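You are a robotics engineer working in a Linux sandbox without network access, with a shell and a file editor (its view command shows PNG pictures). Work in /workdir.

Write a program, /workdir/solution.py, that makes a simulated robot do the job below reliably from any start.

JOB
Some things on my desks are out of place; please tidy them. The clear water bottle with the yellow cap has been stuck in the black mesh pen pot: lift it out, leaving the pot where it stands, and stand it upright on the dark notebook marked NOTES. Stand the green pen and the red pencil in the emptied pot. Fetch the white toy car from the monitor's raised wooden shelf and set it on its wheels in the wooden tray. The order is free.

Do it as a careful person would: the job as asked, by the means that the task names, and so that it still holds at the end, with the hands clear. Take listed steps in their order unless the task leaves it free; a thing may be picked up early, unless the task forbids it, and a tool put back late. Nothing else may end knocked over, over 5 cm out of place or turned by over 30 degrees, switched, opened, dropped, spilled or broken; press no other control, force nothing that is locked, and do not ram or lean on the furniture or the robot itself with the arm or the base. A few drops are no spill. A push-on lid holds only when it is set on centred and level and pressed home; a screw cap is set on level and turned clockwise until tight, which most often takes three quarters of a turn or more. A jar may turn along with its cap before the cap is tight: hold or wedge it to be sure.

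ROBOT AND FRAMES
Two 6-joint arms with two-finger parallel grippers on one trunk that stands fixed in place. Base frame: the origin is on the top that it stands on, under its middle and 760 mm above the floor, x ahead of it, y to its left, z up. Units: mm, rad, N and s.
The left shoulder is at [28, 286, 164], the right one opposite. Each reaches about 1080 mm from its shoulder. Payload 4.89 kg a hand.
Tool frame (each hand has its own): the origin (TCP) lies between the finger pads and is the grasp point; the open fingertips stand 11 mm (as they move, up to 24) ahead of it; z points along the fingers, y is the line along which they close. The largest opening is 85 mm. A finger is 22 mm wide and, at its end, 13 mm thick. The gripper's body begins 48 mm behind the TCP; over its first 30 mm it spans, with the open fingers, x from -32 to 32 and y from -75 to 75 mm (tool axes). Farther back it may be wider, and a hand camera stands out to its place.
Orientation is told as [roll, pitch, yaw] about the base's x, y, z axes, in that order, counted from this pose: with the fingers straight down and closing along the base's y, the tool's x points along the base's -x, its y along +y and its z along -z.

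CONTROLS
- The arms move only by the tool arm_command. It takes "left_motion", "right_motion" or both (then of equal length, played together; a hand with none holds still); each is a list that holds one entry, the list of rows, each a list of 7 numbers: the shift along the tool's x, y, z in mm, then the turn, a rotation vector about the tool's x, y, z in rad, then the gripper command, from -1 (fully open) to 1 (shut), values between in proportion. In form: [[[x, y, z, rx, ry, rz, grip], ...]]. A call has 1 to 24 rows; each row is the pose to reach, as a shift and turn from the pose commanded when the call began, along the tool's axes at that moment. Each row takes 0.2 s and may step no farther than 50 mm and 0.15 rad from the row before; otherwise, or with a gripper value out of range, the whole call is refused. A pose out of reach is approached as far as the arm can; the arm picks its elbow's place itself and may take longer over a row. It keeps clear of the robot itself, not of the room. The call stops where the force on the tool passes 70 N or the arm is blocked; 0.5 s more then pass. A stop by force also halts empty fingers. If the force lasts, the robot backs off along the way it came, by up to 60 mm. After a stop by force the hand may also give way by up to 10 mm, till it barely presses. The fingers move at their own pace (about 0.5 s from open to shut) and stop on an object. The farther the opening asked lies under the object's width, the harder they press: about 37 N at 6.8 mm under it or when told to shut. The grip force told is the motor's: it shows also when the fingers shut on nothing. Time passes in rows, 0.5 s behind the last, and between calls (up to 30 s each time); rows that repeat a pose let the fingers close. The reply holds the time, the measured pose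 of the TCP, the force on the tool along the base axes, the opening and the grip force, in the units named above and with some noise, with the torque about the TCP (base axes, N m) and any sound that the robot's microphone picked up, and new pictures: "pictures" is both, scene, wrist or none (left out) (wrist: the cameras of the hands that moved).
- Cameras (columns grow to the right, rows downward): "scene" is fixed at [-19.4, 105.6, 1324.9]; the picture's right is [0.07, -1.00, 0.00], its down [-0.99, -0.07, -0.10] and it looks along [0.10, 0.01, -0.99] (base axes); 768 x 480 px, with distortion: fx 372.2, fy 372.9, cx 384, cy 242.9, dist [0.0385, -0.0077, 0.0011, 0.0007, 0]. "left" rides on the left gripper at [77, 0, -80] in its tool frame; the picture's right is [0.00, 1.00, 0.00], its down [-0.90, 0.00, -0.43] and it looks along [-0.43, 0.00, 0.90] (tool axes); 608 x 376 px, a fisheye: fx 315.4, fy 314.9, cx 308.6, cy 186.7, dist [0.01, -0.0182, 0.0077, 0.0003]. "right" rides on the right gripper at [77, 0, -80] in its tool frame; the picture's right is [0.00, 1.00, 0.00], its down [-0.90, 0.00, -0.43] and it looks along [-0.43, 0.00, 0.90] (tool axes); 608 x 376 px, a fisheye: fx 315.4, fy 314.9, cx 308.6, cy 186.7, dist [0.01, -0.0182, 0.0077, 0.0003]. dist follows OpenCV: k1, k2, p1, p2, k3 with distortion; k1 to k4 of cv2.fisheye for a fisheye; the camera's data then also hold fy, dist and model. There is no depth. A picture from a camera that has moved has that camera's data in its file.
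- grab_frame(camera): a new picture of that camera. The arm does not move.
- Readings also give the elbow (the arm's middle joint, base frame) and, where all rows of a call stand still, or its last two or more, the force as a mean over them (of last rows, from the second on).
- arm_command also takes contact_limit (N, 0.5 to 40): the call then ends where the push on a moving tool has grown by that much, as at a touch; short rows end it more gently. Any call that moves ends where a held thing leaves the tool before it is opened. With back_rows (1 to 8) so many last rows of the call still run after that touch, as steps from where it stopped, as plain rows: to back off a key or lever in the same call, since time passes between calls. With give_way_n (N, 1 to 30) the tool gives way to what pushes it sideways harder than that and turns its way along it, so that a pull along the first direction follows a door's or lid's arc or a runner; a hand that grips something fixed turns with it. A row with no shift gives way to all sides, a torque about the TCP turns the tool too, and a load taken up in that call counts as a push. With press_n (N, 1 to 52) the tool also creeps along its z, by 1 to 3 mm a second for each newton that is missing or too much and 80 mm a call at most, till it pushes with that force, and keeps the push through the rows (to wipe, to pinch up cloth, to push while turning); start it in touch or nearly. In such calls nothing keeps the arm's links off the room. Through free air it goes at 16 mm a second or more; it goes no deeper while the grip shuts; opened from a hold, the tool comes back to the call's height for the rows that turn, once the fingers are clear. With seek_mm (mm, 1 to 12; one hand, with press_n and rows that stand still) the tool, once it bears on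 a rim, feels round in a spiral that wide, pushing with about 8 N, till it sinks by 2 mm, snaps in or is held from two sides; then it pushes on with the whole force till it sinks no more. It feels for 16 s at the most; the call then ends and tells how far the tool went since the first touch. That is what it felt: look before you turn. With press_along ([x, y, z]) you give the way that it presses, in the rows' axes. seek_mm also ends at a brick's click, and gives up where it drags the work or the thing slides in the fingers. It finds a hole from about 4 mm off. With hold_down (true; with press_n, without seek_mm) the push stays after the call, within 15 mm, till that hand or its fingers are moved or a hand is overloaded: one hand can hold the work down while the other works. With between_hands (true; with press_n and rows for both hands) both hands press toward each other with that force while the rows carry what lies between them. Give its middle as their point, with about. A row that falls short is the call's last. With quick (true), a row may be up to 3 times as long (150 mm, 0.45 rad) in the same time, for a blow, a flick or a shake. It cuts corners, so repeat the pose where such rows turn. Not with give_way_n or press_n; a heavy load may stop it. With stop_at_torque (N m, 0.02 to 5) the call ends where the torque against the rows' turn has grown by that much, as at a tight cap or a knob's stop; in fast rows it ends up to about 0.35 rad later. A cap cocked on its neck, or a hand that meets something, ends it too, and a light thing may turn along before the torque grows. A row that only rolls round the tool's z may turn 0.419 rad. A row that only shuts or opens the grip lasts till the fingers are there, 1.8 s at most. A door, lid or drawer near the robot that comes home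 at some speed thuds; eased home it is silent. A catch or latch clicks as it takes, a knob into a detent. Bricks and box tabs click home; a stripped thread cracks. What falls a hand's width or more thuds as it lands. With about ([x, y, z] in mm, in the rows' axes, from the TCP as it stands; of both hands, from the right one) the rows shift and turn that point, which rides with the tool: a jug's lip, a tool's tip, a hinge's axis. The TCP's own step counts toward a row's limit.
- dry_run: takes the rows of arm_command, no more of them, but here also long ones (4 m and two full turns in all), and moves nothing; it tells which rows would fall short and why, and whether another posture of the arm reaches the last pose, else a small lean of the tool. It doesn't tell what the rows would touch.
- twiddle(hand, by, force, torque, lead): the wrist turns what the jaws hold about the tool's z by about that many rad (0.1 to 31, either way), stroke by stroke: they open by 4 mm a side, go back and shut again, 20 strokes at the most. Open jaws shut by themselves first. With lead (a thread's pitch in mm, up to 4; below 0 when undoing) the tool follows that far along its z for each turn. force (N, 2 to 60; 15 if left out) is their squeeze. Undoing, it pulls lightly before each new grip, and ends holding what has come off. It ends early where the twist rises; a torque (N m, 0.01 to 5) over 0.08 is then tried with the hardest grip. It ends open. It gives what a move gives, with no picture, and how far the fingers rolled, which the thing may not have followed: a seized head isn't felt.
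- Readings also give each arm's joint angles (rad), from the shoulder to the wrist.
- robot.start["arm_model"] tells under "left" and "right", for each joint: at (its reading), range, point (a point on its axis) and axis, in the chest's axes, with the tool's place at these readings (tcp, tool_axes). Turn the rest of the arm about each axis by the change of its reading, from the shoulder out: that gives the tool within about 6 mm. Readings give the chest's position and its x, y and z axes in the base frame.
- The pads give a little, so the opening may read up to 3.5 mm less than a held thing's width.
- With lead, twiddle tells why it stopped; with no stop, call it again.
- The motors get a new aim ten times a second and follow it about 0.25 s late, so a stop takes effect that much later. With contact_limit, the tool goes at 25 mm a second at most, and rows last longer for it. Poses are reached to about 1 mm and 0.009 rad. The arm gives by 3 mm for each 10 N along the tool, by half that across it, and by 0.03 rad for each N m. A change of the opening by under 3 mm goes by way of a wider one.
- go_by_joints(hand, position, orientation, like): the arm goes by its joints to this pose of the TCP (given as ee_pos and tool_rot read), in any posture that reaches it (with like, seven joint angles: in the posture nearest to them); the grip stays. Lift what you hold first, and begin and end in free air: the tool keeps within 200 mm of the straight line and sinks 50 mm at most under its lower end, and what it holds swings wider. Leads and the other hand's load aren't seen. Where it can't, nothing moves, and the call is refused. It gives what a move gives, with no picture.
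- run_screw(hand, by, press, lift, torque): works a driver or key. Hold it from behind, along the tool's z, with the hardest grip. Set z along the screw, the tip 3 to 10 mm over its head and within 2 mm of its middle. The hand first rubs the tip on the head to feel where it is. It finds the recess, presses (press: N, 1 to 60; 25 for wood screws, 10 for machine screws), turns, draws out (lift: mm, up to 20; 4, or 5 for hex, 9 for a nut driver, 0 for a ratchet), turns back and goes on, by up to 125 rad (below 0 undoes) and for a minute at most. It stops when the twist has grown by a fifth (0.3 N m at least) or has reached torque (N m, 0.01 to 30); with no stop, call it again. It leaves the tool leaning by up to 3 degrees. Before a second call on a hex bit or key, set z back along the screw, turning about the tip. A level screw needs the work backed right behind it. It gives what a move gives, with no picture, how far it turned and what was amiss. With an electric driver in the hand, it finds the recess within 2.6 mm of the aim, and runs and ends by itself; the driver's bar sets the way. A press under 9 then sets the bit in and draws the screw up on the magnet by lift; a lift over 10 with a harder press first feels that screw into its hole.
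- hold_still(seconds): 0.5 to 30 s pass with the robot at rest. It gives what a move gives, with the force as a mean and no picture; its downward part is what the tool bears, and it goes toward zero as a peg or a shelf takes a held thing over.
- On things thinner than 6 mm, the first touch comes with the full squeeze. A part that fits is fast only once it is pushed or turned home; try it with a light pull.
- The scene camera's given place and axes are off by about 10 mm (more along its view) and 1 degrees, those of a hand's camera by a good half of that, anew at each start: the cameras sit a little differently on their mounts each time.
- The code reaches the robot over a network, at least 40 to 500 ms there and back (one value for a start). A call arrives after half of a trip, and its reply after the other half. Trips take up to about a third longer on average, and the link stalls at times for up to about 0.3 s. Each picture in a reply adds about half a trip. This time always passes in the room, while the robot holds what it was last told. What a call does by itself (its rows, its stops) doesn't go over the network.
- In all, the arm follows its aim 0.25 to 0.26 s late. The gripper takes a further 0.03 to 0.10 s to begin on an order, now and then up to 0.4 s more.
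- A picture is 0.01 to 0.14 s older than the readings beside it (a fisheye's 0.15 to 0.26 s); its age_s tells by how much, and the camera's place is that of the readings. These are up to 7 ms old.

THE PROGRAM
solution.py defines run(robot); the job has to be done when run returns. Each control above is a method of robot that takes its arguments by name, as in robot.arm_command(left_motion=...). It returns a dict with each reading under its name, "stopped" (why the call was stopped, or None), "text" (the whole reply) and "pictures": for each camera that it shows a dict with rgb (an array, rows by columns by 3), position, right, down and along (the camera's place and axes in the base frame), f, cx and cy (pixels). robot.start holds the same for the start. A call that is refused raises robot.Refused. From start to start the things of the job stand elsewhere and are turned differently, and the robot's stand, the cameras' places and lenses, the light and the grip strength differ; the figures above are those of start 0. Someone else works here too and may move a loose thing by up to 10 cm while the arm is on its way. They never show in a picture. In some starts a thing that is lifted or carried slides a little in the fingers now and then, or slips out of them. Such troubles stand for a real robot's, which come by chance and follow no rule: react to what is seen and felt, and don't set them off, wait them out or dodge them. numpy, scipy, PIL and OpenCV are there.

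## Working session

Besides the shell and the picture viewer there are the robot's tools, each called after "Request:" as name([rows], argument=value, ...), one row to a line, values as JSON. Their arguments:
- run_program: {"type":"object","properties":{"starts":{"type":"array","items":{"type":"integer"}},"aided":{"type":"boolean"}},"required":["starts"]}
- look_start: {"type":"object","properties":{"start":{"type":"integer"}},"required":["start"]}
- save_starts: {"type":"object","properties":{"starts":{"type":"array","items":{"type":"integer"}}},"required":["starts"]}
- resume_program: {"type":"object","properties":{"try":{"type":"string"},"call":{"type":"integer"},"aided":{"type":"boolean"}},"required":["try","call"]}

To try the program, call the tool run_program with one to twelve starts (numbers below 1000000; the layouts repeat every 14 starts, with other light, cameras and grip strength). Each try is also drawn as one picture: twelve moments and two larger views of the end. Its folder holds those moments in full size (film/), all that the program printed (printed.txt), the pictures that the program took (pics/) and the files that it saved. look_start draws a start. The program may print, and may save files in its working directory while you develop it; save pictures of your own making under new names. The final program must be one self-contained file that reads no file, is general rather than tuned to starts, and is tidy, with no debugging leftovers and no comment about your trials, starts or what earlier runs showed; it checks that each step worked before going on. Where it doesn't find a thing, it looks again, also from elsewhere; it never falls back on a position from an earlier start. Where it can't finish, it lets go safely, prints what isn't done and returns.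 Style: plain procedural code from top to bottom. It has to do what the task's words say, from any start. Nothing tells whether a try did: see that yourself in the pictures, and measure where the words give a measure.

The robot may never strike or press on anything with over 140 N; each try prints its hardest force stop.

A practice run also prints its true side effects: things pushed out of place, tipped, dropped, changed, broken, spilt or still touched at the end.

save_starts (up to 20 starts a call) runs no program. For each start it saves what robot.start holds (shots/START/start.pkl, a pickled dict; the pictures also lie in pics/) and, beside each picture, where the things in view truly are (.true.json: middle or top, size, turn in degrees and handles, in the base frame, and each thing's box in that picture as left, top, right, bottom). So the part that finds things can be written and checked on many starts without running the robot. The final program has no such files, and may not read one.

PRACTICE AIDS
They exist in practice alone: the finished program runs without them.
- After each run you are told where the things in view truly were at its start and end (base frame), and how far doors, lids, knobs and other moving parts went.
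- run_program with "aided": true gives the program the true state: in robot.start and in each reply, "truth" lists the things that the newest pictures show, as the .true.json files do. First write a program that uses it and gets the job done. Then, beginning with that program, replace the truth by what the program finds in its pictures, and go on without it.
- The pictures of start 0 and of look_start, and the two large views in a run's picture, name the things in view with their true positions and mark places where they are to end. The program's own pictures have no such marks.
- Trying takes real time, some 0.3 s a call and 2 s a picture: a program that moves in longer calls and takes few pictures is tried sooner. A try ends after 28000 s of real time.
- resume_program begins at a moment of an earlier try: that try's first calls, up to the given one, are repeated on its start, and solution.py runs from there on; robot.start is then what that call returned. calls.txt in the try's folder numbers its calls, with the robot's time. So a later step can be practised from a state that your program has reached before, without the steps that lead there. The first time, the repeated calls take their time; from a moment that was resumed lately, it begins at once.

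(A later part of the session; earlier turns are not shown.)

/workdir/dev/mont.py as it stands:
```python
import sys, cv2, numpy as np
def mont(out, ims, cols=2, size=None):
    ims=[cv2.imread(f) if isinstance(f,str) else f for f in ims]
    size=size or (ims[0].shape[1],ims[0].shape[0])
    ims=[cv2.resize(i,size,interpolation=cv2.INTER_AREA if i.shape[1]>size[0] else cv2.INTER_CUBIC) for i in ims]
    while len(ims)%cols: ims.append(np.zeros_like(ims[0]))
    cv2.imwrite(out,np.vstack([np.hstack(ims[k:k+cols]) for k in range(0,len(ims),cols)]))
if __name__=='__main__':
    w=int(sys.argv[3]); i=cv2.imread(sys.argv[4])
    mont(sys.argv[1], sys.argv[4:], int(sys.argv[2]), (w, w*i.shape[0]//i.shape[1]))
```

```bash
cd /workdir/dev; cat p2_camera.py; cat devhooks.py; cat off.py; cat build.sh; cat vs.py
```

```text
# ---------------------------------------------------------------- the hand cameras

def camera(view, mount=None):
    """Place and axes (right, down, along) of a view's camera, corrected for how it sits on the hand."""
    mount = state.mount[view.hand] if mount is None else mount
    axes = np.array([view.right, view.down, view.along])
    return view.position + mount[3:] @ axes, Rotation.from_rotvec(mount[:3]).as_matrix() @ axes


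def rays(view, pixels, mount=None):
    lens = np.array([[view.f, 0, view.cx], [0, view.fy, view.cy], [0, 0, 1]])
    plain = cv2.fisheye.undistortPoints(np.array(pixels, float).reshape(-1, 1, 2), lens, np.array(view.dist))[:, 0]
    directions = np.column_stack([plain, np.ones(len(plain))]) @ camera(view, mount)[1]
    return directions / np.linalg.norm(directions, axis=1, keepdims=True)


def on_level(view, pixels, z, mount=None):
    """Where the rays through these pixels meet the level z."""
    place, directions = camera(view, mount)[0], rays(view, pixels, mount)
    return place + directions * ((z - place[2]) / np.minimum(directions[:, 2], -0.05))[:, None]


def project(view, points):
    place, axes = camera(view)
    x, y, z = np.moveaxis((points - place) @ axes.T, -1, 0)
    radius = np.hypot(x, y) + 1e-9
    angle = np.arctan2(radius, z)
    scale = angle * np.polyval([*view.dist[::-1], 1.0], np.minimum(angle, 1.3)**2) / radius
    return np.stack([view.cx + view.f * x * scale, view.cy + view.fy * y * scale], -1).astype(np.float32)


def unhidden(view):
    """Mask of the pixels that the gripper does not cover."""
    mask = np.full(view.rgb.shape[:2], 255, np.uint8)
    origin, axes = view.tool
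    inner, tip = view.gap / 2, tip_length(view.gap)
    for half, ys, zs in ((12, (inner, inner + 14), (tip - 42, tip)), (15, (inner - 2, inner + 30), (tip - 60, tip - 32)),
                         (18, (50, 70), (-65, -30))):
        for side in (1, -1):
            corners = np.array([[x, side * y, z] for x in (-half, half) for y in ys for z in zs]) @ axes.T + origin
            cv2.fillConvexPoly(mask, cv2.convexHull(project(view, corners).astype(np.int32)), 0)
    return cv2.erode(mask, np.ones((13, 13), np.uint8))


def sample(view, points):
    """Colours that the view shows at a grid of points; NaN where it does not see them."""
    pixels = project(view, points)
    colours = cv2.remap(view.rgb.astype(np.float32), pixels, None, cv2.INTER_LINEAR)
    colours[cv2.remap(unhidden(view), pixels, None, cv2.INTER_LINEAR) < 255] = np.nan
    return colours


def grid(centre, yaw, along, across):
    """Level grid of points round the centre: columns run along yaw, rows across it."""
    return centre + along[None, :, None] * flat(yaw) + across[:, None, None] * flat(yaw + 90)


def crossing(sights):
    """The point nearest to some lines of sight (place, direction), and by how far the worst one misses it."""
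    across = [np.eye(3) - np.outer(direction, direction) for _, direction in sights]
    point = np.linalg.lstsq(sum(across), sum(m @ place for m, (place, _) in zip(across, sights)), rcond=None)[0]
    return point, max(np.linalg.norm(m @ (point - place)) for m, (place, _) in zip(across, sights))


def calibrate(views):
    """Find how the camera sits on the hand: the desk's grain must fall on the same spots in all views."""
    sift = cv2.SIFT_create(1500, contrastThreshold=0.015)
    features = [sift.detectAndCompute(cv2.cvtColor(view.rgb, cv2.COLOR_RGB2GRAY), unhidden(view)) for view in views]
    matched = []
    for (a, (keys_a, codes_a)), (b, (keys_b, codes_b)) in combinations(zip(views, features), 2):
        pairs = np.array([[keys_a[best.queryIdx].pt, keys_b[best.trainIdx].pt]
                          for best, second in cv2.BFMatcher().knnMatch(codes_a, codes_b, k=2)
                          if best.distance < 0.8 * second.distance]).reshape(-1, 2, 2)
        if len(pairs):
            matched.append((a, b, pairs))

    def misfit(mount):
        return np.concatenate([on_level(a, pairs[:, 0], 0, mount) - on_level(b, pairs[:, 1], 0, mount)
                               for a, b, pairs in matched])[:, :2]

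    mount = np.zeros(6)
    spread = np.array([0.01] * 3 + [5.0] * 3)
    for limit in (30.0, 8.0, 3.0):
        near = np.linalg.norm(misfit(mount), axis=1) < limit
        mount = least_squares(lambda m: np.append(misfit(m)[near], m / spread), mount, x_scale=spread,
                              loss="cauchy", f_scale=limit / 4).x
    if near.sum() >= 40:
        state.mount[views[0].hand] = mount
    state.cal = near.sum(), np.median(np.linalg.norm(misfit(mount), axis=1)[near])


def depth_points(first, second):
    """Points in space from two views that were taken side by side."""
    (place, axes), other = camera(first), camera(second)[0]
    side, apart = unit(other - place), np.linalg.norm(other - place)
    ahead = unit(axes[2] - (axes[2] @ side) * side)
    pitch, most = 1 / 300, 96
    across, down = np.meshgrid(np.arange(-290 - most, 290) * pitch, np.arange(-210, 210) * pitch)
    directions = (np.sin(across)[..., None] * side + np.cos(across)[..., None]
                  * (np.cos(down)[..., None] * ahead + np.sin(down)[..., None] * np.cross(ahead, side)))
    colours = [sample(view, camera(view)[0] + 100 * directions) for view in (first, second)]
    matcher = cv2.StereoSGBM_create(0, most, 5, P1=400, P2=4000, disp12MaxDiff=1, uniquenessRatio=15,
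                                    speckleWindowSize=150, speckleRange=1, mode=cv2.STEREO_SGBM_MODE_HH)
    shift = matcher.compute(*[np.nan_to_num(c).astype(np.uint8) for c in colours]) / 16.0
    seen = cv2.erode(np.isfinite(colours[0] + colours[1]).all(-1).astype(np.uint8), np.ones((9, 25), np.uint8)) > 0
    grey = cv2.GaussianBlur(np.nan_to_num(colours[0]).mean(-1), (0, 0), 1.0)
    sure = seen & (shift > 6) & (cv2.blur(np.abs(cv2.Sobel(grey, -1, 1, 0)), (5, 5)) > 8)
    angle = shift[sure] * pitch
    return place + directions[sure] * (apart * np.cos(across[sure] - angle) / np.sin(angle))[:, None]


def solid_points(pairs):
    """Points on things above the desk, 10 mm apart, that more views see than see through."""
    clouds = [depth_points(*pair) for pair in pairs]
    cells, counts = np.unique(np.round(np.vstack(clouds) / 10), axis=0, return_counts=True)
    points, votes = 10 * cells[(counts >= 6) & (cells[:, 2] > 2)], 0
    for (view, _), cloud in zip(pairs, clouds):
        nearest, place = np.full((110, 170), np.inf), camera(view)[0]
        cloud_bins, bins = (tuple(np.clip(project(view, some)[:, ::-1] // 4 + 4, 0, (109, 169)).astype(int).T) for some in (cloud, points))
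        np.minimum.at(nearest, cloud_bins, np.linalg.norm(cloud - place, axis=1))
        beyond = nearest[bins] / np.linalg.norm(points - place, axis=1) - 1
        votes += (np.abs(beyond) < 0.04) * 1 - ((beyond >= 0.04) & np.isfinite(beyond))
    points = points[votes > 0]
    return points[cKDTree(points).query_ball_point(points, 21, return_length=True) >= 6]


# ======== dev hooks
import pickle as _pickle, builtins as _b, inspect as _inspect, traceback as _tb
ONLY = ("bottle", "car", "pen", "pencil")
_count = [0]; _calls = [0]; TRUTH = {}
_log = open('log.txt', 'w')
np.set_printoptions(suppress=True)
_TN = dict(cap='lid', notebook='notebook', pen='pen', pencil='pencil', pot='pen pot', car='toy coupe', tray='wooden tray')
def note(*a):
    _log.write('%d %.1f ' % (_calls[0], state.reading['time_s']) + ' '.join(map(str, a)) + '\n'); _log.flush()
def print(*a):
    _b.print('%.0f' % state.reading['time_s'], *a); note('!!', *a)
_call = call
def call(control, **kw):
    _calls[0] += 1
    r = _call(control, **kw)
    state.last = r
    for t in r.get('truth') or []:
        if 'centre' in t: TRUTH[t['name']] = t
    if r.get('stopped'): note('stop', r['stopped'][:90], r[state.hand+'_ee_pos'], r[state.hand+'_force'])
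    if control == 'dry_run' and 'would fall short' in r['text']: note('dry', r['text'][:160])
    if any(w in r['text'] for w in ('thud', 'clatter')): note('SOUND', r['text'][-120:])
    return r
_look = look
def look(hand):
    v = _look(hand); tag = _inspect.stack()[1].function
    d = dict(v.__dict__); d['rgb'] = cv2.imencode('.png', v.rgb)[1]; d['tag'] = tag; d['truth'] = state.last.get('truth'); d['mount'] = state.mount[hand]
    _count[0] += 1; v.n = _count[0]
    _pickle.dump(d, open('v%03d_%s.pkl' % (_count[0], tag), 'wb'))
    if tag == 'move_car' and 'toy coupe' in TRUTH:
        t = TRUTH['toy coupe']; note('car in hand', (np.array(t['centre']) - v.tool[0]).round(1), t['tilt'], v.gap)
    return v
def _err(name, f):
    if f is None: return 'None'
    t = TRUTH.get(_TN[name]); s = str(f.middle.round(1))
    if t: s += ' err ' + str((f.middle - t['centre']).round(1))
    if hasattr(f, 'yaw'): s += ' yaw %.0f' % f.yaw + (' (%s)' % t['yaw'] if t else '')
    if hasattr(f, 'upright'): s += ' up %s' % f.upright
    if hasattr(f, 'overhangs'): s += ' %s' % (f.overhangs,)
    return s
_find = find
def find(views, name):
    state.dbg = None; f = _find(views, name); note('find', name, [v.n for v in views], _err(name, f), state.dbg if name in ('pot', 'tray', 'notebook', 'pen', 'pencil') else ''); return f
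_refind = refind_patch
def refind_patch(view, name, near):
    f = _refind(view, name, near); note('refind', name, view.n, _err(name, f)); return f
def _spy(fname, show):
    inner = globals()[fname]
    def outer(*a, **k):
        r = inner(*a, **k); note(fname, *show(a, r)); return r
    globals()[fname] = outer
_spy('set_opening', lambda a, r: (a[1], r, pose_now(a[0]).round(1)))
_spy('barrel_end', lambda a, r: (a[0].n, r))
_spy('stands_in_pot', lambda a, r: (a[1], r, state.dbg))
_spy('plan_stick', lambda a, r: (a[0], a[1]) + ((r.grasp.round(), r.yaw, r.overhang, round(r.cost)) if r else (None,)))
def _inhand(a, r):
    t = TRUTH.get(a[1]); o, A = tool_frame(a[0])
    return r[0].round(1), round(math.degrees(math.atan2(r[1][2], r[1][0]))), 'planned', a[2].foot.round(1), 'truth', (t['tilt'], t['foot_top_z'], 'est foot z', (o + A @ r[0]).round(1)) if t else ''
_spy('hanging_stick', _inhand)
_spy('calibrate', lambda a, r: (state.cal, state.mount[a[0][0].hand].round(3)))
def _dump(a, r):
    _pickle.dump(state.posts, open('posts_%s.pkl' % a[0], 'wb')); return (len(state.posts),)
_spy('survey', _dump)
_travel = travel
def travel(hand, goal, load=FINGERS, lowest=320.0, step=40.0):
    way, room = route(hand, pose_now(hand), goal, load, lowest)
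    if room < 30 or way[-2][2] > max(lowest, goal[2]) + 1: note('route', goal.round(), 'z', way[-2][2].round(), 'room', np.round(room))
    go(hand, way, step)
import glob, os, sys, pickle, time, cv2, numpy as np
from types import SimpleNamespace
from mont import mont
for p in ('p1_motion.py','consts.py','p2_camera.py','p3_find.py'):
    if os.path.exists(p): exec(compile(open(p).read(), p, 'exec'))
def loadv(f):
    v=pickle.load(open(f,'rb')); v['rgb']=cv2.imdecode(v['rgb'],1); v['file']=f
    v['position']=np.array(v['position'],float)
    return SimpleNamespace(**v)
def V(run, tag): return [loadv(f) for f in sorted(glob.glob(f'../runs/{run}/v*_{tag}.pkl'))]
def truth(views, name):
    for v in views[::-1]:
        for t in v.truth or []:
            if t['name']==name and 'centre' in t: return t
def reset(): state.mount={'left':np.zeros(6),'right':np.zeros(6)}
_C = pickle.load(open('cal.pkl','rb')) if os.path.exists('cal.pkl') else {}
def setup(run):
    reset(); vs = (V(run,'sweep_a')[:5] or V(run,'survey')[:4])
    if run not in _C: calibrate(vs); _C[run]=state.mount['left']; pickle.dump(_C,open('cal.pkl','wb'))
    state.mount['left']=_C[run]; return vs
RUNS=['005_start0','006_start2','006_start3']+[f'008_start{s}' for s in range(4,14)]
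PAIRS=[f'019_start{s}' for s in (14,17,18,19,22)]
reset()
cd /workdir/dev; cat p1_motion.py p2_camera.py p3_find.py p4_job.py devhooks.py $1 > ../solution.py; python3 -m py_compile ../solution.py
import sys, glob, pickle, cv2
from mont import mont
def load(f):
    v=pickle.load(open(f,'rb')); v['rgb']=cv2.imdecode(v['rgb'],1); v['file']=f; return v
if __name__=='__main__':
    # vs.py cols width globs...
    fs=[f for g in sys.argv[3:] for f in sorted(glob.glob('../runs/'+g+'*.pkl'))]
    ims=[]
    for f in fs:
        i=load(f)['rgb'][...,::-1].copy(); cv2.putText(i,f[8:-4],(5,18),0,0.6,(0,255,255),2); ims.append(i)
    w=int(sys.argv[2]); mont('v.png',ims,int(sys.argv[1]),(w,w*376//608))
```

```bash
cd /workdir/dev; cat p3_find.py
```

```text
# ---------------------------------------------------------------- finding things in the pictures

def tint(colours, name):
    """How much each colour looks like that of the named thing, from 0 to 1."""
    red, green, blue = np.moveaxis(colours / (colours.sum(-1, keepdims=True) + 20.0), -1, 0)
    value = {"pen": lambda: (green - np.maximum(red, blue)) / 0.08,
             "pencil": lambda: (red - 2 * green + blue) / 0.25,
             "cap": lambda: (green - blue - np.maximum(red - green, 4 * (green - red))) / 0.13,
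             "tray": lambda: 1.4 - np.hypot(red - green - 0.1, green - blue - 0.11) / 0.05,
             "notebook": lambda: 1.6 - np.hypot(red - blue - 0.02, 2 * green - red - blue) / 0.05}[name]()
    return np.clip(value, 0.0, 1.0)


def top_view(views, centre, half, pitch, yaw=0.0):
    """Square picture of the level through the centre, merged from the views; what lies on that level comes out sharp."""
    steps = np.arange(-round(half / pitch), round(half / pitch) + 1) * pitch
    layers = np.sort([sample(view, grid(centre, yaw, steps, steps)) for view in views], axis=0)
    count = np.isfinite(layers).sum(0, keepdims=True)
    return sum(np.take_along_axis(layers, np.maximum(middle, 0), 0)[0] for middle in ((count - 1) // 2, count // 2)) / 2


def best_match(picture, centre, half, pitch, rate):
    """Score, place and yaw at which a top view, turned every way, is rated highest within half of its centre."""
    picture, middle, best = np.nan_to_num(picture).astype(np.float32), len(picture) // 2, (-1.0, centre, 0.0)
    near = cv2.circle(np.zeros(picture.shape[:2], np.uint8), (middle, middle), int(half / pitch), 1, -1)
    for yaw in np.arange(0.0, 180.0, 3.0):
        turned = cv2.warpAffine(picture, cv2.getRotationMatrix2D((middle, middle), yaw, 1), near.shape)
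        _, score, _, (column, row) = cv2.minMaxLoc(rate(turned), near)
        if score > best[0]:
            best = score, centre + pitch * ((column - middle) * flat(yaw) + (row - middle) * flat(yaw + 90)), yaw
    return best


def find_box(views, name, around, half):
    """The notebook or the tray: four straight edges of the right size round a patch of the right colour."""
    pitch, (length, width, height) = 3.0, BOXES[name]
    long, short = int(length / pitch) | 1, int(width / pitch) | 1

    def rate(turned):
        seen, sides = (turned[..., 3] > 0.99).astype(np.float32), []
        for axis, size, apart in ((0, (long, 1), short // 2), (1, (1, short), long // 2)):
            both = np.roll(seen, 1, axis) * np.roll(seen, -1, axis)
            step = np.clip(np.roll(turned[..., :2], 1, axis) - np.roll(turned[..., :2], -1, axis), -1, 1)
            edge = np.maximum(*(np.abs(cv2.blur(step[..., i] * both, size)) for i in (0, 1)))
            edge = cv2.dilate(edge / np.maximum(cv2.blur(both, size), 0.5), np.ones((3, 3), np.uint8))
            sides += [np.roll(edge, apart, axis), np.roll(edge, -apart, axis)]
        colour = cv2.blur(turned[..., 2], (long, short)) / np.maximum(cv2.blur(seen, (long, short)), 0.5)
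        return (np.min(sides, 0) + np.mean(sides, 0)) / 2 * colour

    centre = around * LEVEL + height * UP
    colours = top_view(views, centre, half + 135, pitch)
    total = colours.sum(-1) + 20
    layers = [np.log(total) / 0.2, (colours[..., 0] - colours[..., 2]) / total / 0.025,
              tint(colours, name) * np.clip((720 - total) / 120, 0, 1), np.isfinite(total)]
    state.dbg_layers = np.dstack(layers)
    score, middle, yaw = best_match(np.dstack(layers), centre, half, pitch, rate)
    state.dbg = score; state.dbg_rate = rate
    return SimpleNamespace(middle=middle, yaw=yaw) if score > 0.42 else None


def find_pot(views, around, half):
    """The middle of the pot's rim, as a thin dark ring that the views agree on."""
    centre, steps = around * LEVEL + POT_HEIGHT * UP, np.arange(-48.0, 49.0)
    radius, angle = np.hypot(*np.meshgrid(steps, steps)), np.arctan2(*np.meshgrid(steps, steps))
    off_rim = np.abs(radius - POT_RADIUS + 1.5)
    sectors = [np.floor(angle / np.pi * 6) == sector for sector in range(-6, 6)]
    rings = [(sector & (np.abs(off_rim - 4) < 1.5), sector & (off_rim < 1.2)) for sector in sectors]
    kernels = [beside / beside.sum() - rim / rim.sum() for beside, rim in rings]
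    scores = []
    for view in views:
        light = np.log(top_view([view], centre, half + 50, 1.0)[..., 0] + 12)
        seen, light = np.isfinite(light).astype(np.float32), np.nan_to_num(light)
        whole = np.array([cv2.filter2D(seen, -1, np.abs(kernel), borderType=cv2.BORDER_CONSTANT) > 1.99 for kernel in kernels])
        darker = np.array([np.clip(cv2.filter2D(light, -1, kernel) / 0.3, -1, 1) for kernel in kernels])
        scores.append((whole * darker).sum(0) / np.maximum(whole.sum(0), 9))
    _, score, _, (column, row) = cv2.minMaxLoc(np.sort(scores, 0)[-2:].mean(0))
    state.dbg = score
    middle = len(scores[0]) // 2
    return SimpleNamespace(middle=centre + [column - middle, row - middle, 0]) if score > 0.42 else None


def coloured_run(view, name, middle, yaw):
    """Both ends of the coloured barrel of a pen or pencil near a guessed line, as they fall on its level."""
    along, across = np.arange(-140.0, 141.0), np.arange(-16.0, 17.0)
    for _ in range(2):
        colour = tint(sample(view, grid(middle, yaw, along, across)), name)
        hidden = np.isnan(colour[16])
        colour = np.nan_to_num(colour)
        ridge = np.maximum(colour[9:24] - np.maximum(np.median(colour[:8], 0), np.median(colour[25:], 0)), 0)
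        strength = cv2.blur(ridge, (3, 5)).max(0)
        on = cv2.morphologyEx((strength > 0.45 * np.median(strength[110:171])).astype(np.uint8)[None], cv2.MORPH_CLOSE,
                              np.ones((1, 11), np.uint8))
        labels = cv2.connectedComponents(on)[1][0]
        run = np.flatnonzero(labels == labels[140])
        if not labels[140] or len(run) < 30:
            return None
        rows, columns = np.meshgrid(across[9:24], along[run], indexing="ij")
        slope, offset = np.polyfit(columns.ravel(), rows.ravel(), 1, w=ridge[:, run].ravel() + 1e-6)
        ends = np.array([middle + s * flat(yaw) + (offset + slope * s) * flat(yaw + 90) for s in along[run[[0, -1]]]])
        middle, yaw = ends.mean(0), bearing(ends[1] - ends[0])
    return None if hidden[max(run[0] - 5, 0):run[-1] + 6].any() else ends


def stick_in(view, name, around, half):
    """Ends of the coloured barrel of a pen or pencil in one view, as they fall on the level of the given point."""
    pitch, barrel = 2.0, STICKS[name].barrel

    def rate(turned):
        line = cv2.blur(turned, (1, 3))
        ridge = np.clip(line - np.maximum(np.roll(line, 6, 0), np.roll(line, -6, 0)), 0, 0.6) / 0.6
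        return cv2.blur(ridge, (int(0.9 * barrel / pitch) | 1, 1))

    score, middle, yaw = best_match(tint(top_view([view], around, half + 80, pitch), name), around, half, pitch, rate)
    state.dbg = score
    return coloured_run(view, name, middle, yaw) if score > 0.4 else None


def sight(view, point):
    place = camera(view)[0]
    return place, unit(point - place)


def find_stick(views, name, around, half):
    """A lying pen or pencil with both its ends, from the views that agree on where its whole barrel is."""
    stick = STICKS[name]
    seen = [(view, stick_in(view, name, around * LEVEL + stick.radius * UP, half)) for view in views]
    seen = [(view, ends) for view, ends in seen if ends is not None]
    best = []
    for group in (group for size in (2, 3) for group in combinations(seen, size)):
        way = group[0][1][1] - group[0][1][0]
        lines = [[sight(view, end) for end in (ends if (ends[1] - ends[0]) @ way > 0 else ends[::-1])] for view, ends in group]
        (first, miss), (last, other_miss) = crossing([line[0] for line in lines]), crossing([line[1] for line in lines])
        misfit = max(miss, other_miss) + 0.3 * abs(np.linalg.norm(last - first) - stick.barrel)
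        parallax = max(np.linalg.norm(a[0][1] - b[0][1]) for a, b in combinations(lines, 2))
        if misfit < 4 and parallax > 0.2 and -12 < min(first[2], last[2]) and max(first[2], last[2]) < 125:
            best.append((misfit - 2 * len(group) - 2 * parallax, np.array([first, last]), lines, [view for view, _ in group]))
    if not best:
        return None
    _, ends, lines, views = min(best, key=lambda entry: entry[0])
    state.dbg = ends[:, 2].copy(), len(views)
    if ends[:, 2].mean() < stick.radius + 7:
        ends = np.mean([[place + way * (stick.radius - place[2]) / way[2] for place, way in line] for line in lines], 0)
    way, (short, long) = unit(ends[1] - ends[0]), stick.overhang
    contrasts = []
    for end, out in ((ends[0], -way), (ends[1], way)):
        points = end + np.linspace(short + 3, long - 3, 12)[None, :, None] * out
        points = points + np.array([-10, -1, 1, 10])[:, None, None] * unit(np.cross(way, UP))
        light = np.log(np.array([sample(view, points) for view in views]) + 15)
        contrasts.append(np.abs(np.nan_to_num(light[:, 1] + light[:, 2] - light[:, 0] - light[:, 3]).mean(1)).sum())
    state.dbg += (np.round(contrasts, 1),)
    first, last = (long, short) if contrasts[0] > contrasts[1] else (short, long)
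    ends = np.array([ends[0] - first * way, ends[1] + last * way])
    return SimpleNamespace(middle=ends.mean(0), ends=ends, overhangs=(first, last))


def barrel_end(view, name, start, way):
    """How far the coloured barrel of a stick seems to reach from a point along a line, or None if it is not there."""
    along, across = np.arange(20.0, 140.0), np.arange(-14.0, 15.0)
    points = start + along[None, :, None] * way + across[:, None, None] * view.tool[1][:, 1]
    colour = np.nan_to_num(tint(sample(view, points), name))
    ridge = cv2.blur(colour, (1, 3))[8:21].max(0) - np.minimum(colour[:4].mean(0), colour[-4:].mean(0))
    on = cv2.morphologyEx(np.uint8(ridge > 0.5 * max(np.percentile(ridge, 90), 0.5))[None], cv2.MORPH_CLOSE, np.ones((1, 9), np.uint8))
    count, _, runs, _ = cv2.connectedComponentsWithStats(on)
    first, _, length = max(runs[1:, :3].tolist(), key=lambda run: run[2], default=(0, 0, 0))
    return along[first + length - 1] if length >= 12 else None


def stands_in_pot(views, name, pot):
    """Whether the views show the barrel at one and the same spot inside the pot, well above its floor."""
    steps = np.arange(-40.0, 41.0)
    inside = np.hypot(*np.meshgrid(steps, steps)) < POT_RADIUS
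    levels = []
    for z in (45, 55, 65, 75, 85, 95):
        colour = [np.nan_to_num(tint(sample(view, grid(pot * LEVEL + z * UP, 0, steps, steps)), name), nan=1.0) for view in views]
        levels.append(np.min([cv2.blur(layer, (3, 3)) for layer in colour], 0)[inside].max())
    state.dbg = np.round(levels, 2)
    return np.sort(levels)[-2] > 0.55


def patches_in(view, name):
    """Outlines and lines of sight of the patches that have the colour of the cap or of the car."""
    colours, visible = cv2.GaussianBlur(view.rgb, (0, 0), 0.8).astype(float), unhidden(view)
    if name == "cap":
        yellow = tint(colours, name)
        masks = [cv2.morphologyEx(np.uint8(mask), cv2.MORPH_OPEN, np.ones((3, 3), np.uint8))
                 for mask in (yellow > 0.5, (yellow > 0.3) | (colours[..., :2].min(-1) > 240))]
    else:
        white = colours.min(-1) * (colours.min(-1) > 0.78 * colours.max(-1))
        masks = [cv2.morphologyEx(np.uint8(white > limit), cv2.MORPH_CLOSE, np.ones((5, 5), np.uint8))
                 for limit in (235, 210, 180, 150, 125, 100)]
    border = cv2.erode(visible, np.ones((3, 3), np.uint8), borderValue=0) == 0
    patches = []
    for mask in masks:
        for outline in cv2.findContours(mask * visible, cv2.RETR_EXTERNAL, cv2.CHAIN_APPROX_NONE)[0]:
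            hull = cv2.convexHull(outline)
            moments = cv2.moments(hull)
            if moments["m00"] > 120 and not border[outline[:, 0, 1], outline[:, 0, 0]].any():
                direction = rays(view, [moments["m10"] / moments["m00"], moments["m01"] / moments["m00"]])[0]
                patches.append(SimpleNamespace(view=view, hull=hull[:, 0], sight=(camera(view)[0], direction)))
    return patches


def cap_from(patch, z):
    """The bottle's cap, if the patch has its size and shape when it lies on this level."""
    place, direction = patch.sight
    distance = (z - place[2]) / direction[2]
    radii = np.linalg.norm(rays(patch.view, patch.hull) - direction, axis=1) * distance
    if z > 22 and radii.min() > 13 and 15 < radii.max() < 19.5:
        return SimpleNamespace(middle=place + distance * direction)
    return None


def car_from(patch, z):
    """The car, if the patch has its size and its two dark windows or wheels when it lies on this level."""
    corners = on_level(patch.view, patch.hull, z)[:, :2].astype(np.float32)
    middle, size, yaw = cv2.minAreaRect(corners)
    (length, width), yaw = (size, yaw) if size[0] > size[1] else (size[::-1], yaw + 90)
    if not (67 < length < 83 and 18 < width < 38 and cv2.contourArea(corners) > 0.78 * length * width):
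        return None
    middle, across = np.array([*middle, z]), np.arange(-20.0, 21.0)
    light = np.nan_to_num(sample(patch.view, grid(middle, yaw, np.arange(-33.0, 34.0), across))).min(-1)
    body = light[np.abs(across) < width / 2 - 1]
    white = np.percentile(body, 75)
    spots = cv2.morphologyEx(np.uint8(body < 0.6 * white), cv2.MORPH_OPEN, np.ones((3, 3), np.uint8))
    left, _, long, wide, area = cv2.connectedComponentsWithStats(spots)[2][1:].T
    centres = (left + long / 2)[area > 12]
    state.dbg = round(length), round(width), round(spots.mean(), 2), round(np.median(body) / white, 2), round(np.median(light[[0, -1]]) / white, 2), wide[area > 12], centres
    if len(centres) < 2 or np.ptp(centres) < 20 or spots.mean() > 0.4 or np.median(light[[0, -1]]) > 0.9 * white:
        return None
    return SimpleNamespace(middle=middle, yaw=yaw, upright=np.sum(wide >= 14) >= 2 or wide.max() >= 17)


def find_patch(views, name):
    """The cap or the car, where most views agree that it is."""
    measure = cap_from if name == "cap" else car_from
    spots = []
    for a, b in combinations([patch for view in views for patch in patches_in(view, name)], 2):
        normal, apart = np.cross(a.sight[1], b.sight[1]), a.sight[0] - b.sight[0]
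        if a.view is not b.view and np.linalg.norm(normal) > 0.1 and abs(apart @ unit(normal)) < 5:
            point = crossing([a.sight, b.sight])[0]
            if -15 < point[2] < a.sight[0][2] - 60 and measure(a, point[2]) and measure(b, point[2]):
                spots.append((point, a, b))
    groups = [{id(patch.view): patch for other, *pair in spots if np.linalg.norm(other - point) < 20 for patch in pair}
              for point, _, _ in spots]
    if not groups:
        return None
    group = sorted(max(groups, key=len).values(), key=lambda patch: patch.sight[1][2])
    z = crossing([patch.sight for patch in group])[0][2]
    return next((found for found in (measure(patch, z) for patch in group) if found), None)


def refind_patch(view, name, near):
    """The cap or the car in one view, on the level of the point near which it was."""
    measure = cap_from if name == "cap" else car_from
    found = [thing for thing in (measure(patch, near[2]) for patch in patches_in(view, name)) if thing]
    return min(found, key=lambda thing: np.linalg.norm(thing.middle - near), default=None)


def find(views, name):
    """A thing in these views, or None. It has a middle, and a yaw or ends if it is long."""
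    if name in ("cap", "car"):
        return find_patch(views, name)
    spots = np.array([on_level(view, [view.cx, view.cy - 40], 0)[0] for view in views])
    around = spots.mean(0)
    half = 220 + np.linalg.norm(spots - around, axis=1).max()
    if name == "pot":
        return find_pot(views, around, half)
    return (find_box if name in BOXES else find_stick)(views, name, around, half)
```

```bash
cd /workdir/dev; cat p4_job.py
```

```text
# ---------------------------------------------------------------- looking about

def look(hand):
    call("hold_still", seconds=0.5)
    picture = call("grab_frame", camera=hand)["pictures"][hand]
    return SimpleNamespace(**picture, hand=hand, tool=tool_frame(hand), gap=gap(hand))


def lookouts(hand, table):
    return [around_base(hand, SIDE[hand] * direction, distance, TRAVEL_Z, SIDE[hand] * yaw, lean)
            for direction, distance, yaw, lean in table]


def overhead(hand, point):
    """Poses that leave room and from which the hand's camera looks down on a point, each from another side."""
    yaw = heading(hand, make_pose(point, 0, 0))
    poses = []
    for turn, distance in ((90, 60), (-90, 60), (180, 70), (0, 70), (180, 150)):
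        spot = point * LEVEL + 30 * flat(yaw) + distance * flat(yaw + turn)
        tries = (make_pose(spot + z * UP, yaw, -10) for z in (max(320, point[2] + 125), TRAVEL_Z))
        poses += [pose for pose in tries if clearance(hand, [pose]) > 25][:1]
    return poses


def on_side_desk(hand, point):
    return SIDE[hand] * from_base(hand, point)[0] > 45


def survey(hand):
    """Look round with pairs of pictures: set the camera right, note what stands about and find the things."""
    pairs = []
    for pose in lookouts(hand, FRONT_LOOKOUTS + (SIDE_LOOKOUTS if hand == "left" else [])):
        travel(hand, pose, lowest=TRAVEL_Z)
        first = look(hand)
        go(hand, [shifted(pose, 30 * flat(pose[3] + 90))])
        pairs.append((first, look(hand)))
    views = [first for first, _ in pairs]
    front, side = views[:len(FRONT_LOOKOUTS)], views[len(FRONT_LOOKOUTS):]
    calibrate(front)
    for name in ("cap", "notebook", "tray", "pen", "pencil", "car"):
        found = find(side if name == "car" else front, name)
        if found:
            state.places[name] = found
    state.posts = []
    for (x, y), top in {(x, y): z for x, y, z in solid_points(pairs)}.items():
        spot = np.array([x, y, top])
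        on_bottle = "cap" in state.places and np.linalg.norm((spot - state.places["cap"].middle)[:2]) < POT_RADIUS + 20
        if top > 130:
            # A tall thing may go on beyond the pictures' edges, and the monitor overhangs its shelf.
            top += 800 if on_side_desk(hand, spot) else 80
        if from_base(hand, spot)[1] > 190 and not on_bottle:
            state.posts.append((x, y, 5, top))


def use(hand):
    """Let this arm work and the other one wait out of its way."""
    if hand != state.hand:
        park("right" if hand == "left" else "left")
        state.hand, state.posts = hand, []
        survey(hand)


def locate(hand, name, least=2):
    """Look for a thing from above its last place, then from all round. Returns it and the views that show it."""
    last = state.places.get(name)
    tables = [FRONT_LOOKOUTS, SPARE_LOOKOUTS]
    if name == "car":
        tables.insert(0 if last is None or on_side_desk(hand, last.middle) else 1, SIDE_LOOKOUTS)
    views = []
    for pose in (overhead(hand, last.middle) if last else []) + lookouts(hand, sum(tables, [])):
        try:
            travel(hand, pose)
        except Trouble:
            continue
        views = views[-3:] + [look(hand)]
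        found = find(views, name) if len(views) >= least else None
        if found:
            state.places[name] = found
            return found, views
    raise Trouble(f"the {name} is nowhere to be seen")


def inside(box, name, point, margin):
    """Whether a point lies over the notebook or the tray, at least so far from its edges."""
    length, width, _ = BOXES[name]
    way = point - box.middle
    return abs(way @ flat(box.yaw)) < length / 2 - margin and abs(way @ flat(box.yaw + 90)) < width / 2 - margin


# ---------------------------------------------------------------- holding and letting go

def check_hold(hand, width):
    if abs(gap(hand) - width) > 4.5:
        raise Trouble(f"the fingers are {gap(hand):.0f} mm apart and do not hold it as they should")


def back_out(hand):
    """Leave the way in to the last grasp backwards, if the hand is still on it."""
    if state.way_in:
        poses = subdivide(state.way_in, 8.0, 90.0)
        distances = [np.linalg.norm((pose - pose_now(hand))[:3]) for pose in poses]
        if min(distances) < 25:
            go(hand, [shifted(pose, 5 * UP) for pose in poses[np.argmin(distances)::-3]] + state.way_in[:1], 25.0)


def recover(hand):
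    """Set down whatever the hand holds where it came from, and go back up into free air."""
    if state.opening[hand] == 0 and gap(hand) > 3:
        back_out(hand)
        travel(hand, state.way_in[0], lowest=TRAVEL_Z, step=25.0)
        feel(hand, state.way_in[1:], 4.0)
    if state.opening[hand] == 0:
        set_opening(hand, gap(hand) + 30)
    back_out(hand)
    state.way_in = None
    pose = pose_now(hand)
    go(hand, [shifted(pose, max(300 - pose[2], 0) * UP)], 25.0)


# ---------------------------------------------------------------- the bottle

def move_bottle():
    use("left")
    hand = state.hand
    book, _ = locate(hand, "notebook")
    cap, _ = locate(hand, "cap")
    if cap.middle[2] < CAP_HEIGHT - 25:
        raise Trouble("the bottle does not stand upright")

    # With the notebook off to one side of the hand, the hanging bottle does not hide it.
    lifted = (cap.middle[2] + POT_HEIGHT + 32) * UP
    sideways = bearing(book.middle - cap.middle) + 90
    ahead = heading(hand, make_pose(cap.middle, 0, 0))
    legs = [[make_pose(spot, yaw, 0) for spot in (cap.middle * LEVEL + lifted, book.middle * LEVEL + lifted, book.middle + (CAP_HEIGHT + 12) * UP)]
            for yaw in (half_wrap(sideways, ahead), ahead, ahead - 60, ahead + 60)]
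    yaw = max(legs, key=lambda poses: min(clearance(hand, poses, []), 20))[0][3]

    set_opening(hand, 60)
    travel(hand, make_pose(cap.middle + 55 * UP, yaw, 0))
    seen = refind_patch(look(hand), "cap", cap.middle)
    if seen is None or np.linalg.norm(seen.middle - cap.middle) > 12:
        raise Trouble("the cap is not where it was")
    grasp = make_pose(seen.middle + 12 * UP, pose_now(hand)[3], 0)
    high = make_pose(grasp[:3] * LEVEL + lifted, grasp[3], 0)
    state.way_in = [high, shifted(grasp, 40 * UP), grasp]
    go(hand, state.way_in[1:2])
    if feel(hand, [grasp], 5.0):
        raise Trouble("something is in the way of the fingers")
    set_opening(hand, 0)
    check_hold(hand, CAP_WIDTH)
    go(hand, [shifted(grasp, 16 * UP)], 8.0)
    go(hand, [high], 15.0)
    book = find([look(hand)], "notebook") or book
    check_hold(hand, CAP_WIDTH)

    goal = make_pose(book.middle + (CAP_HEIGHT + 12) * UP, grasp[3], 0)
    go(hand, [make_pose(goal[:3] * LEVEL + lifted, goal[3], 0), shifted(goal, 30 * UP)], 20.0)
    if not feel(hand, [shifted(goal, -12 * UP)], 3.0) or pose_now(hand)[2] > goal[2] + 20:
        raise Trouble("the bottle did not meet the notebook where it should")
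    set_opening(hand, 70)
    state.places["pot"] = state.places.get("pot", SimpleNamespace(middle=cap.middle * LEVEL + POT_HEIGHT * UP))
    state.places["notebook"], cap.middle = book, goal[:3] - 12 * UP
    go(hand, [shifted(pose_now(hand), 100 * UP)], 20.0)


def bottle_stands_on_notebook():
    cap, views = locate(state.hand, "cap")
    book = find(views, "notebook") or locate(state.hand, "notebook")[0]
    return cap.middle[2] > CAP_HEIGHT - 5 and inside(book, "notebook", cap.middle, BOTTLE_RADIUS)


# ---------------------------------------------------------------- the pen and the pencil

def stick_load(foot, way):
    """Balls that cover a held stick, whose foot and direction are given in tool axes."""
    return FINGERS + [(*(foot - back * way), 12) for back in (0, 30, 60, 90)]


def pot_poses(hand, foot, way, yaw):
    """Poses to look at the pot, to hold a stick over it, and with the stick on its floor, leaning a little."""
    pot = state.places["pot"].middle * LEVEL
    lean = 76 - math.degrees(math.atan2(way[2], way[0]))
    spot = pot + POT_FLOOR * UP - 6 * flat(yaw) - 8 * sum(flat(used) for used in state.leaning.values())
    down = unwound(hand, make_pose(spot - tool_axes(make_pose(spot, yaw, lean)) @ foot, yaw, lean))
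    return [make_pose(pot + 45 * flat(yaw) + 280 * UP, down[3], -8), shifted(down, 135 * UP - 10 * flat(yaw)), down]


def plan_stick(hand, name, stick):
    """The best way to pinch a lying stick with its foot towards the camera and bring it into the pot, or None."""
    plans = []
    for end, lean in product((0, 1), (-35, -25, -15)):
        way = unit(stick.ends[end] - stick.ends[1 - end])
        grasp = make_pose(stick.ends[end] - PINCH_TO_FOOT * way, bearing(-way), lean + math.degrees(math.asin(way[2])) * -1)
        axes = tool_axes(grasp)
        grasp = unwound(hand, shifted(grasp, (0.3 - STICKS[name].radius) * UP - axes @ [-11, 0, tip_length(0)]))
        foot, way = axes.T @ (stick.ends[end] - grasp[:3]), axes.T @ way
        room = clearance(hand, [shifted(grasp, 250 * UP), grasp], [(0, 22, 5, 10), (0, -22, 5, 10)])
        if room < 0 or any(np.abs(grasp - pose).max() < 5 for pose in state.blocked):
            continue
        for yaw in range(-180, 180, 30):
            poses = pot_poses(hand, foot, way, yaw)
            if all(abs(wrap(yaw - used)) > 55 for used in state.leaning.values()):
                least = min(room, clearance(hand, poses[:2], stick_load(foot, way)), clearance(hand, poses[1:], []))
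                cost = (-min(least, 50) + 0.1 * abs(poses[2][3] - grasp[3]) + 0.1 * abs(poses[2][3] - heading(hand, poses[2]))
                        + 0.5 * lean + 0.1 * stick.overhangs[end])
                if least > 5:
                    plans.append(SimpleNamespace(cost=cost, grasp=grasp, foot=foot, way=way, yaw=yaw, poses=poses, overhang=stick.overhangs[end]))
    for plan in sorted(plans, key=lambda plan: plan.cost):
        there = route(hand, pose_now(hand), plan.grasp)[0]
        onward, room = route(hand, plan.grasp, plan.poses[0], stick_load(plan.foot, plan.way), 200.0)
        if room > 0 and can_follow(hand, there + onward + plan.poses[1:]):
            return plan
    return None


def stick_reach(hand, name, frame, plan):
    """Look along the planned line of the stick: the view and where its barrel seems to end, counted from the pinch."""
    view, (origin, axes) = look(hand), frame
    reach = barrel_end(view, name, origin + axes @ (plan.foot - PINCH_TO_FOOT * plan.way), axes @ plan.way)
    if reach is None:
        raise Trouble(f"the {name} is not where it should be")
    return view, reach


def hanging_stick(hand, name, plan, reach):
    """Foot and direction of the held stick in tool axes. It may have swung about the pinch, which shifts its end."""
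    origin, axes = tool_frame(hand)
    view, seeming = stick_reach(hand, name, (origin, axes), plan)
    pinch, eye = plan.foot - PINCH_TO_FOOT * plan.way, axes.T @ (camera(view)[0] - origin)
    ways = Rotation.from_euler("y", np.arange(-40, 21)[:, None], degrees=True).apply(plan.way)
    way = max(ways, key=lambda way: unit(pinch + reach * way - eye) @ unit(pinch + seeming * plan.way - eye))
    if way @ plan.way < math.cos(math.radians(28)):
        raise Trouble(f"the {name} has swung too far in the fingers")
    return pinch + (reach + plan.overhang) * way, way


def move_stick(name):
    state.leaning.pop(name, None)
    locate(state.hand, "pot")
    for hand in sorted(SIDE, key=lambda hand: hand != state.hand):
        use(hand)
        plan = plan_stick(hand, name, locate(hand, name)[0])
        if plan:
            break
    else:
        state.blocked = []
        raise Trouble(f"neither arm has room to take the {name}")

    grasp, width = plan.grasp, 2 * STICKS[name].radius
    set_opening(hand, 36)
    travel(hand, shifted(grasp, 50 * UP))
    state.way_in = [shifted(grasp, 200 * UP), shifted(grasp, 50 * UP), grasp]
    if abs(stick_reach(hand, name, (grasp[:3], tool_axes(grasp)), plan)[1] + plan.overhang - PINCH_TO_FOOT) > 18:
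        raise Trouble(f"the {name} is not where it was")
    lowest = shifted(grasp, -min(8, max(grasp[2] - tip_drop(0, grasp[4]) - 0.3, 0)) * UP)
    if feel(hand, [lowest], 4.0):
        if pose_now(hand)[2] > grasp[2] + 3:
            state.blocked.append(grasp)
            raise Trouble("something is in the way of the fingers")
        go(hand, [shifted(pose_now(hand), 2 * UP)])
    set_opening(hand, 0)
    check_hold(hand, width)
    _, reach = stick_reach(hand, name, tool_frame(hand), plan)
    if abs(reach + plan.overhang - PINCH_TO_FOOT) > 18:
        raise Trouble(f"the {name} is not held where it should be")
    go(hand, [shifted(grasp, 30 * UP)], 10.0)
    travel(hand, plan.poses[0], stick_load(plan.foot, plan.way), 200.0, 30.0)
    state.places["pot"] = find([look(hand)], "pot") or state.places["pot"]

    foot, way = plan.foot, plan.way
    for aim in (0, 10, -10):
        go(hand, pot_poses(hand, foot, way, plan.yaw)[1:2], 25.0)
        check_hold(hand, width)
        foot, way = hanging_stick(hand, name, plan, reach)
        _, over, down = (shifted(pose, aim * flat(plan.yaw)) for pose in pot_poses(hand, foot, way, plan.yaw))
        go(hand, [over], 25.0)
        feel(hand, [shifted(down, 15 * UP), shifted(down, -8 * UP)], 2.5)
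        if pose_now(hand)[2] < down[2] + 40:
            break
    else:
        raise Trouble(f"the {name} does not go into the pot")
    set_opening(hand, 30)
    state.leaning[name] = plan.yaw
    back = shifted(pose_now(hand), -60 * tool_axes(down)[:, 2])
    go(hand, [back, shifted(back, 110 * UP)], 20.0)


def stick_stands_in_pot(name):
    pot, views = locate(state.hand, "pot", least=3)
    return stands_in_pot(views, name, pot.middle)


# ---------------------------------------------------------------- the car

def car_grasp(car, yaw, lean):
    """The pose with the open fingers astride the car and their tips on the surface that it stands on."""
    return make_pose(car.middle + 4 * flat(yaw) + (tip_drop(CAR_OPENING, lean) - CAR_MIDDLE) * UP, yaw, lean)


def reach_under_monitor(hand, car):
    """Come in low from the shelf's open side, camera on top, as square to the car as the wrist can turn."""
    out = from_base(hand, car.middle)[0] + 180
    grasp = car_grasp(car, np.clip(half_wrap(car.yaw, out - 35), out - 70, out), -42)
    near = shifted(grasp, 60 * flat(grasp[3]) + 16 * UP)
    front = shifted(near, 60 * flat(out) + 10 * UP)
    return [shifted(front, 70 * flat(out) + 60 * UP), front, near, shifted(grasp, 10 * UP), grasp]


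def reach_from_above(hand, car):
    """Come down on the car with the yaw and lean that leave most room."""
    grasps = [unwound(hand, car_grasp(car, car.yaw + turn, lean)) for lean in (-25, -10, -42) for turn in (0, 180)]
    ways = [[shifted(grasp, 200 * UP), shifted(grasp, 60 * UP), shifted(grasp, 10 * UP), grasp] for grasp in grasps]
    for way in sorted(ways, key=lambda way: -min(clearance(hand, way, [(0, 45, 0, 8), (0, -45, 0, 8)]), 20)):
        if can_follow(hand, route(hand, pose_now(hand), way[0])[0] + way[1:]):
            return way
    raise Trouble("there is no room to take the car")


def take_car(hand):
    car, views = locate(hand, "car")
    on_shelf = car.middle[2] > 100
    if not car.upright:
        raise Trouble("the car is not on its wheels")
    reach = reach_under_monitor if on_shelf else reach_from_above
    set_opening(hand, CAR_OPENING)
    state.way_in = reach(hand, car)
    travel(hand, state.way_in[0])
    for stage in range(1, len(state.way_in) - 2):
        views.append(look(hand))
        go(hand, [state.way_in[stage]], 25.0)
    views.append(look(hand))
    if on_shelf:
        car = find(views, "car") or car
    seen = refind_patch(views[-1], "car", car.middle)
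    if seen is None or np.linalg.norm(seen.middle - car.middle) > 15:
        raise Trouble("the car is not where it was")
    state.way_in = [shifted(pose, seen.middle - state.places["car"].middle) for pose in state.way_in]
    grasp = state.way_in[-1]
    if not feel(hand, [*state.way_in[-3:-1], shifted(grasp, -12 * UP)], 3.0) or pose_now(hand)[2] > grasp[2] + 9:
        raise Trouble("the fingertips did not meet the surface beside the car")
    state.way_in[-1] = shifted(pose_now(hand), (tip_drop(CAR_WIDTH, grasp[4]) - tip_drop(CAR_OPENING, grasp[4]) + 1.5) * UP)
    go(hand, state.way_in[-1:])
    set_opening(hand, 0)
    check_hold(hand, CAR_WIDTH)
    go(hand, [shifted(state.way_in[-1], 6 * UP)], 4.0)
    back_out(hand)
    check_hold(hand, CAR_WIDTH)


def move_car():
    use("left")
    hand = state.hand
    tray, _ = locate(hand, "tray")
    take_car(hand)
    lean, load = state.way_in[-1][4], FINGERS + [(0, 0, 5, 42)]
    if on_side_desk(hand, pose_now(hand)):
        # The desks meet at the arm's base; farther out there is only the floor beneath.
        direction = from_base(hand, pose_now(hand))[0]
        go(hand, [around_base(hand, way, distance, z, way, lean) for way, distance, z in
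                  ((direction, 260, 150), (70, 180, 110), (45, 165, 110), (20, 180, 110))], 25.0)
    floor = tray.middle * LEVEL + (TRAY_FLOOR + tip_drop(CAR_WIDTH, lean) + 1) * UP
    goals = [unwound(hand, make_pose(floor, tray.yaw + turn, lean)) for turn in range(0, 360, 45)]
    ways = [route(hand, pose_now(hand), shifted(goal, 120 * UP), load, 110.0) + (goal,) for goal in goals]
    way, _, goal = max(ways, key=lambda entry: min(entry[1], 30) + min(clearance(hand, entry[0][-1:] + [entry[2]], []), 10)
                       - 0.03 * abs(entry[2][3] - pose_now(hand)[3]))
    go(hand, way, 25.0)
    look(hand)
    go(hand, [shifted(goal, 70 * UP)], 20.0)
    if not feel(hand, [shifted(goal, -8 * UP)], 3.0) or pose_now(hand)[2] > goal[2] + 20:
        raise Trouble("the car did not meet the tray's floor")
    go(hand, [shifted(pose_now(hand), 1.0 * UP)])
    set_opening(hand, 55)
    state.places["car"].middle = goal[:3] * LEVEL + (TRAY_FLOOR + CAR_MIDDLE) * UP
    go(hand, [shifted(goal, 30 * UP), shifted(goal, 200 * UP)], 20.0)


def car_stands_in_tray():
    use("left")
    car, views = locate(state.hand, "car")
    if not car.upright or car.middle[2] > BOXES["tray"][2] - 15:
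        return False
    return inside(find(views, "tray") or locate(state.hand, "tray")[0], "tray", car.middle, CAR_WIDTH / 2)


# ---------------------------------------------------------------- the job

def carry_out(name, act, check):
    """Try a step until a look shows that it has worked."""
    for _ in range(ATTEMPTS):
        try:
            act()
            state.way_in = None
            if check():
                return True
            print(f"{name}: it is not in its place yet")
        except Trouble as trouble:
            print(f"{name}: {trouble}")
            recover(state.hand)
    return False


def run(robot):
    state.__dict__.update(robot=robot, reading=robot.start, hand=None, opening=dict.fromkeys(SIDE, FULL_OPENING),
                          mount={hand: np.zeros(6) for hand in SIDE}, posts=[], places={}, leaning={}, blocked=[], way_in=None)
    steps = {"bottle": (move_bottle, bottle_stands_on_notebook),
             "car": (move_car, car_stands_in_tray),
             "pen": (lambda: move_stick("pen"), lambda: stick_stands_in_pot("pen")),
             "pencil": (lambda: move_stick("pencil"), lambda: stick_stands_in_pot("pencil"))}
    for hand in SIDE:
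        pose = pose_now(hand)
        go(hand, [shifted(pose, (TRAVEL_Z + 20 - pose[2]) * UP)])
    use("left")
    for name, (act, check) in steps.items():
        if name in ONLY and not carry_out(name, act, check):
            print("NOT DONE", name)
```

```bash
cd /workdir/dev; ls ../runs/021_start4 | head -80 | tr '\n' ' '; grep -n "pen " ../runs/021_start4/log.txt | head -30; python3 vs.py 3 560 '021_start4/v00[1357]' '021_start4/v009' '021_start4/v04[3-9]'
```

```text
calls.txt film film.png log.txt pics posts_left.pkl printed.txt solution.py v001_survey.pkl v002_survey.pkl v003_survey.pkl v004_survey.pkl v005_survey.pkl v006_survey.pkl v007_survey.pkl v008_survey.pkl v009_survey.pkl v010_survey.pkl v011_survey.pkl v012_survey.pkl v013_survey.pkl v014_survey.pkl v015_survey.pkl v016_survey.pkl v017_locate.pkl v018_locate.pkl v019_locate.pkl v020_locate.pkl v021_move_bottle.pkl v022_move_bottle.pkl v023_locate.pkl v024_locate.pkl v025_locate.pkl v026_locate.pkl v027_locate.pkl v028_locate.pkl v029_locate.pkl v030_locate.pkl v031_locate.pkl v032_locate.pkl v033_locate.pkl v034_locate.pkl v035_take_car.pkl v036_take_car.pkl v037_take_car.pkl v038_move_car.pkl v039_locate.pkl v040_locate.pkl v041_locate.pkl v042_locate.pkl v043_locate.pkl v044_locate.pkl v045_locate.pkl v046_locate.pkl v047_locate.pkl v048_locate.pkl v049_locate.pkl v050_locate.pkl v051_locate.pkl v052_locate.pkl v053_locate.pkl v054_locate.pkl v055_locate.pkl v056_locate.pkl v057_locate.pkl v058_locate.pkl v059_locate.pkl v060_locate.pkl v061_locate.pkl v062_locate.pkl v063_locate.pkl v064_locate.pkl v065_locate.pkl v066_locate.pkl v067_locate.pkl v068_locate.pkl v069_locate.pkl v070_locate.pkl v071_locate.pkl v072_locate.pkl 5:53 76.8 find pen [1, 3, 5, 7, 9] None 0.8577248454093933
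37:167 305.3 find pen [43, 44] None 0.2221752554178238
38:170 311.4 find pen [43, 44, 45] None 1.0
39:173 319.5 find pen [43, 44, 45, 46] None 0.752193808555603
40:176 326.3 find pen [44, 45, 46, 47] None 0.432856023311615
41:179 331.8 find pen [45, 46, 47, 48] None 0.24725867807865143
42:182 337.5 find pen [46, 47, 48, 49] None 0.5594781041145325
43:185 344.5 find pen [47, 48, 49, 50] None 0.561130702495575
44:188 351.9 find pen [48, 49, 50, 51] None 0.6990346312522888
45:191 360.4 find pen [49, 50, 51, 52] None 0.3399253487586975
46:191 360.4 !! pen: the pen is nowhere to be seen
48:204 386.7 find pen [55, 56] None 0.2053818553686142
49:207 392.5 find pen [55, 56, 57] None 1.0
50:210 400.7 find pen [55, 56, 57, 58] None 0.7524937391281128
51:213 407.6 find pen [56, 57, 58, 59] None 0.4258165955543518
52:216 413.1 find pen [57, 58, 59, 60] None 0.1940828412771225
53:219 418.8 find pen [58, 59, 60, 61] None 0.43206486105918884
54:222 425.5 find pen [59, 60, 61, 62] None 0.5112671256065369
55:225 432.2 find pen [60, 61, 62, 63] None 0.7763423919677734
56:228 440.4 find pen [61, 62, 63, 64] None 0.35506221652030945
57:228 440.4 !! pen: the pen is nowhere to be seen
59:241 467.1 find pen [67, 68] None 0.20256665349006653
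60:244 473.2 find pen [67, 68, 69] None 1.0
61:247 481.4 find pen [67, 68, 69, 70] None 0.7895573973655701
62:250 488.0 find pen [68, 69, 70, 71] None 0.4131163954734802
63:253 493.4 find pen [69, 70, 71, 72] None 0.23382824659347534
64:256 499.1 find pen [70, 71, 72, 73] None 0.5483769178390503
65:259 506.0 find pen [71, 72, 73, 74] None 0.540377140045166
66:262 513.1 find pen [72, 73, 74, 75] None 0.6154478788375854
67:265 521.4 find pen [73, 74, 75, 76] None 0.34085315465927124
```

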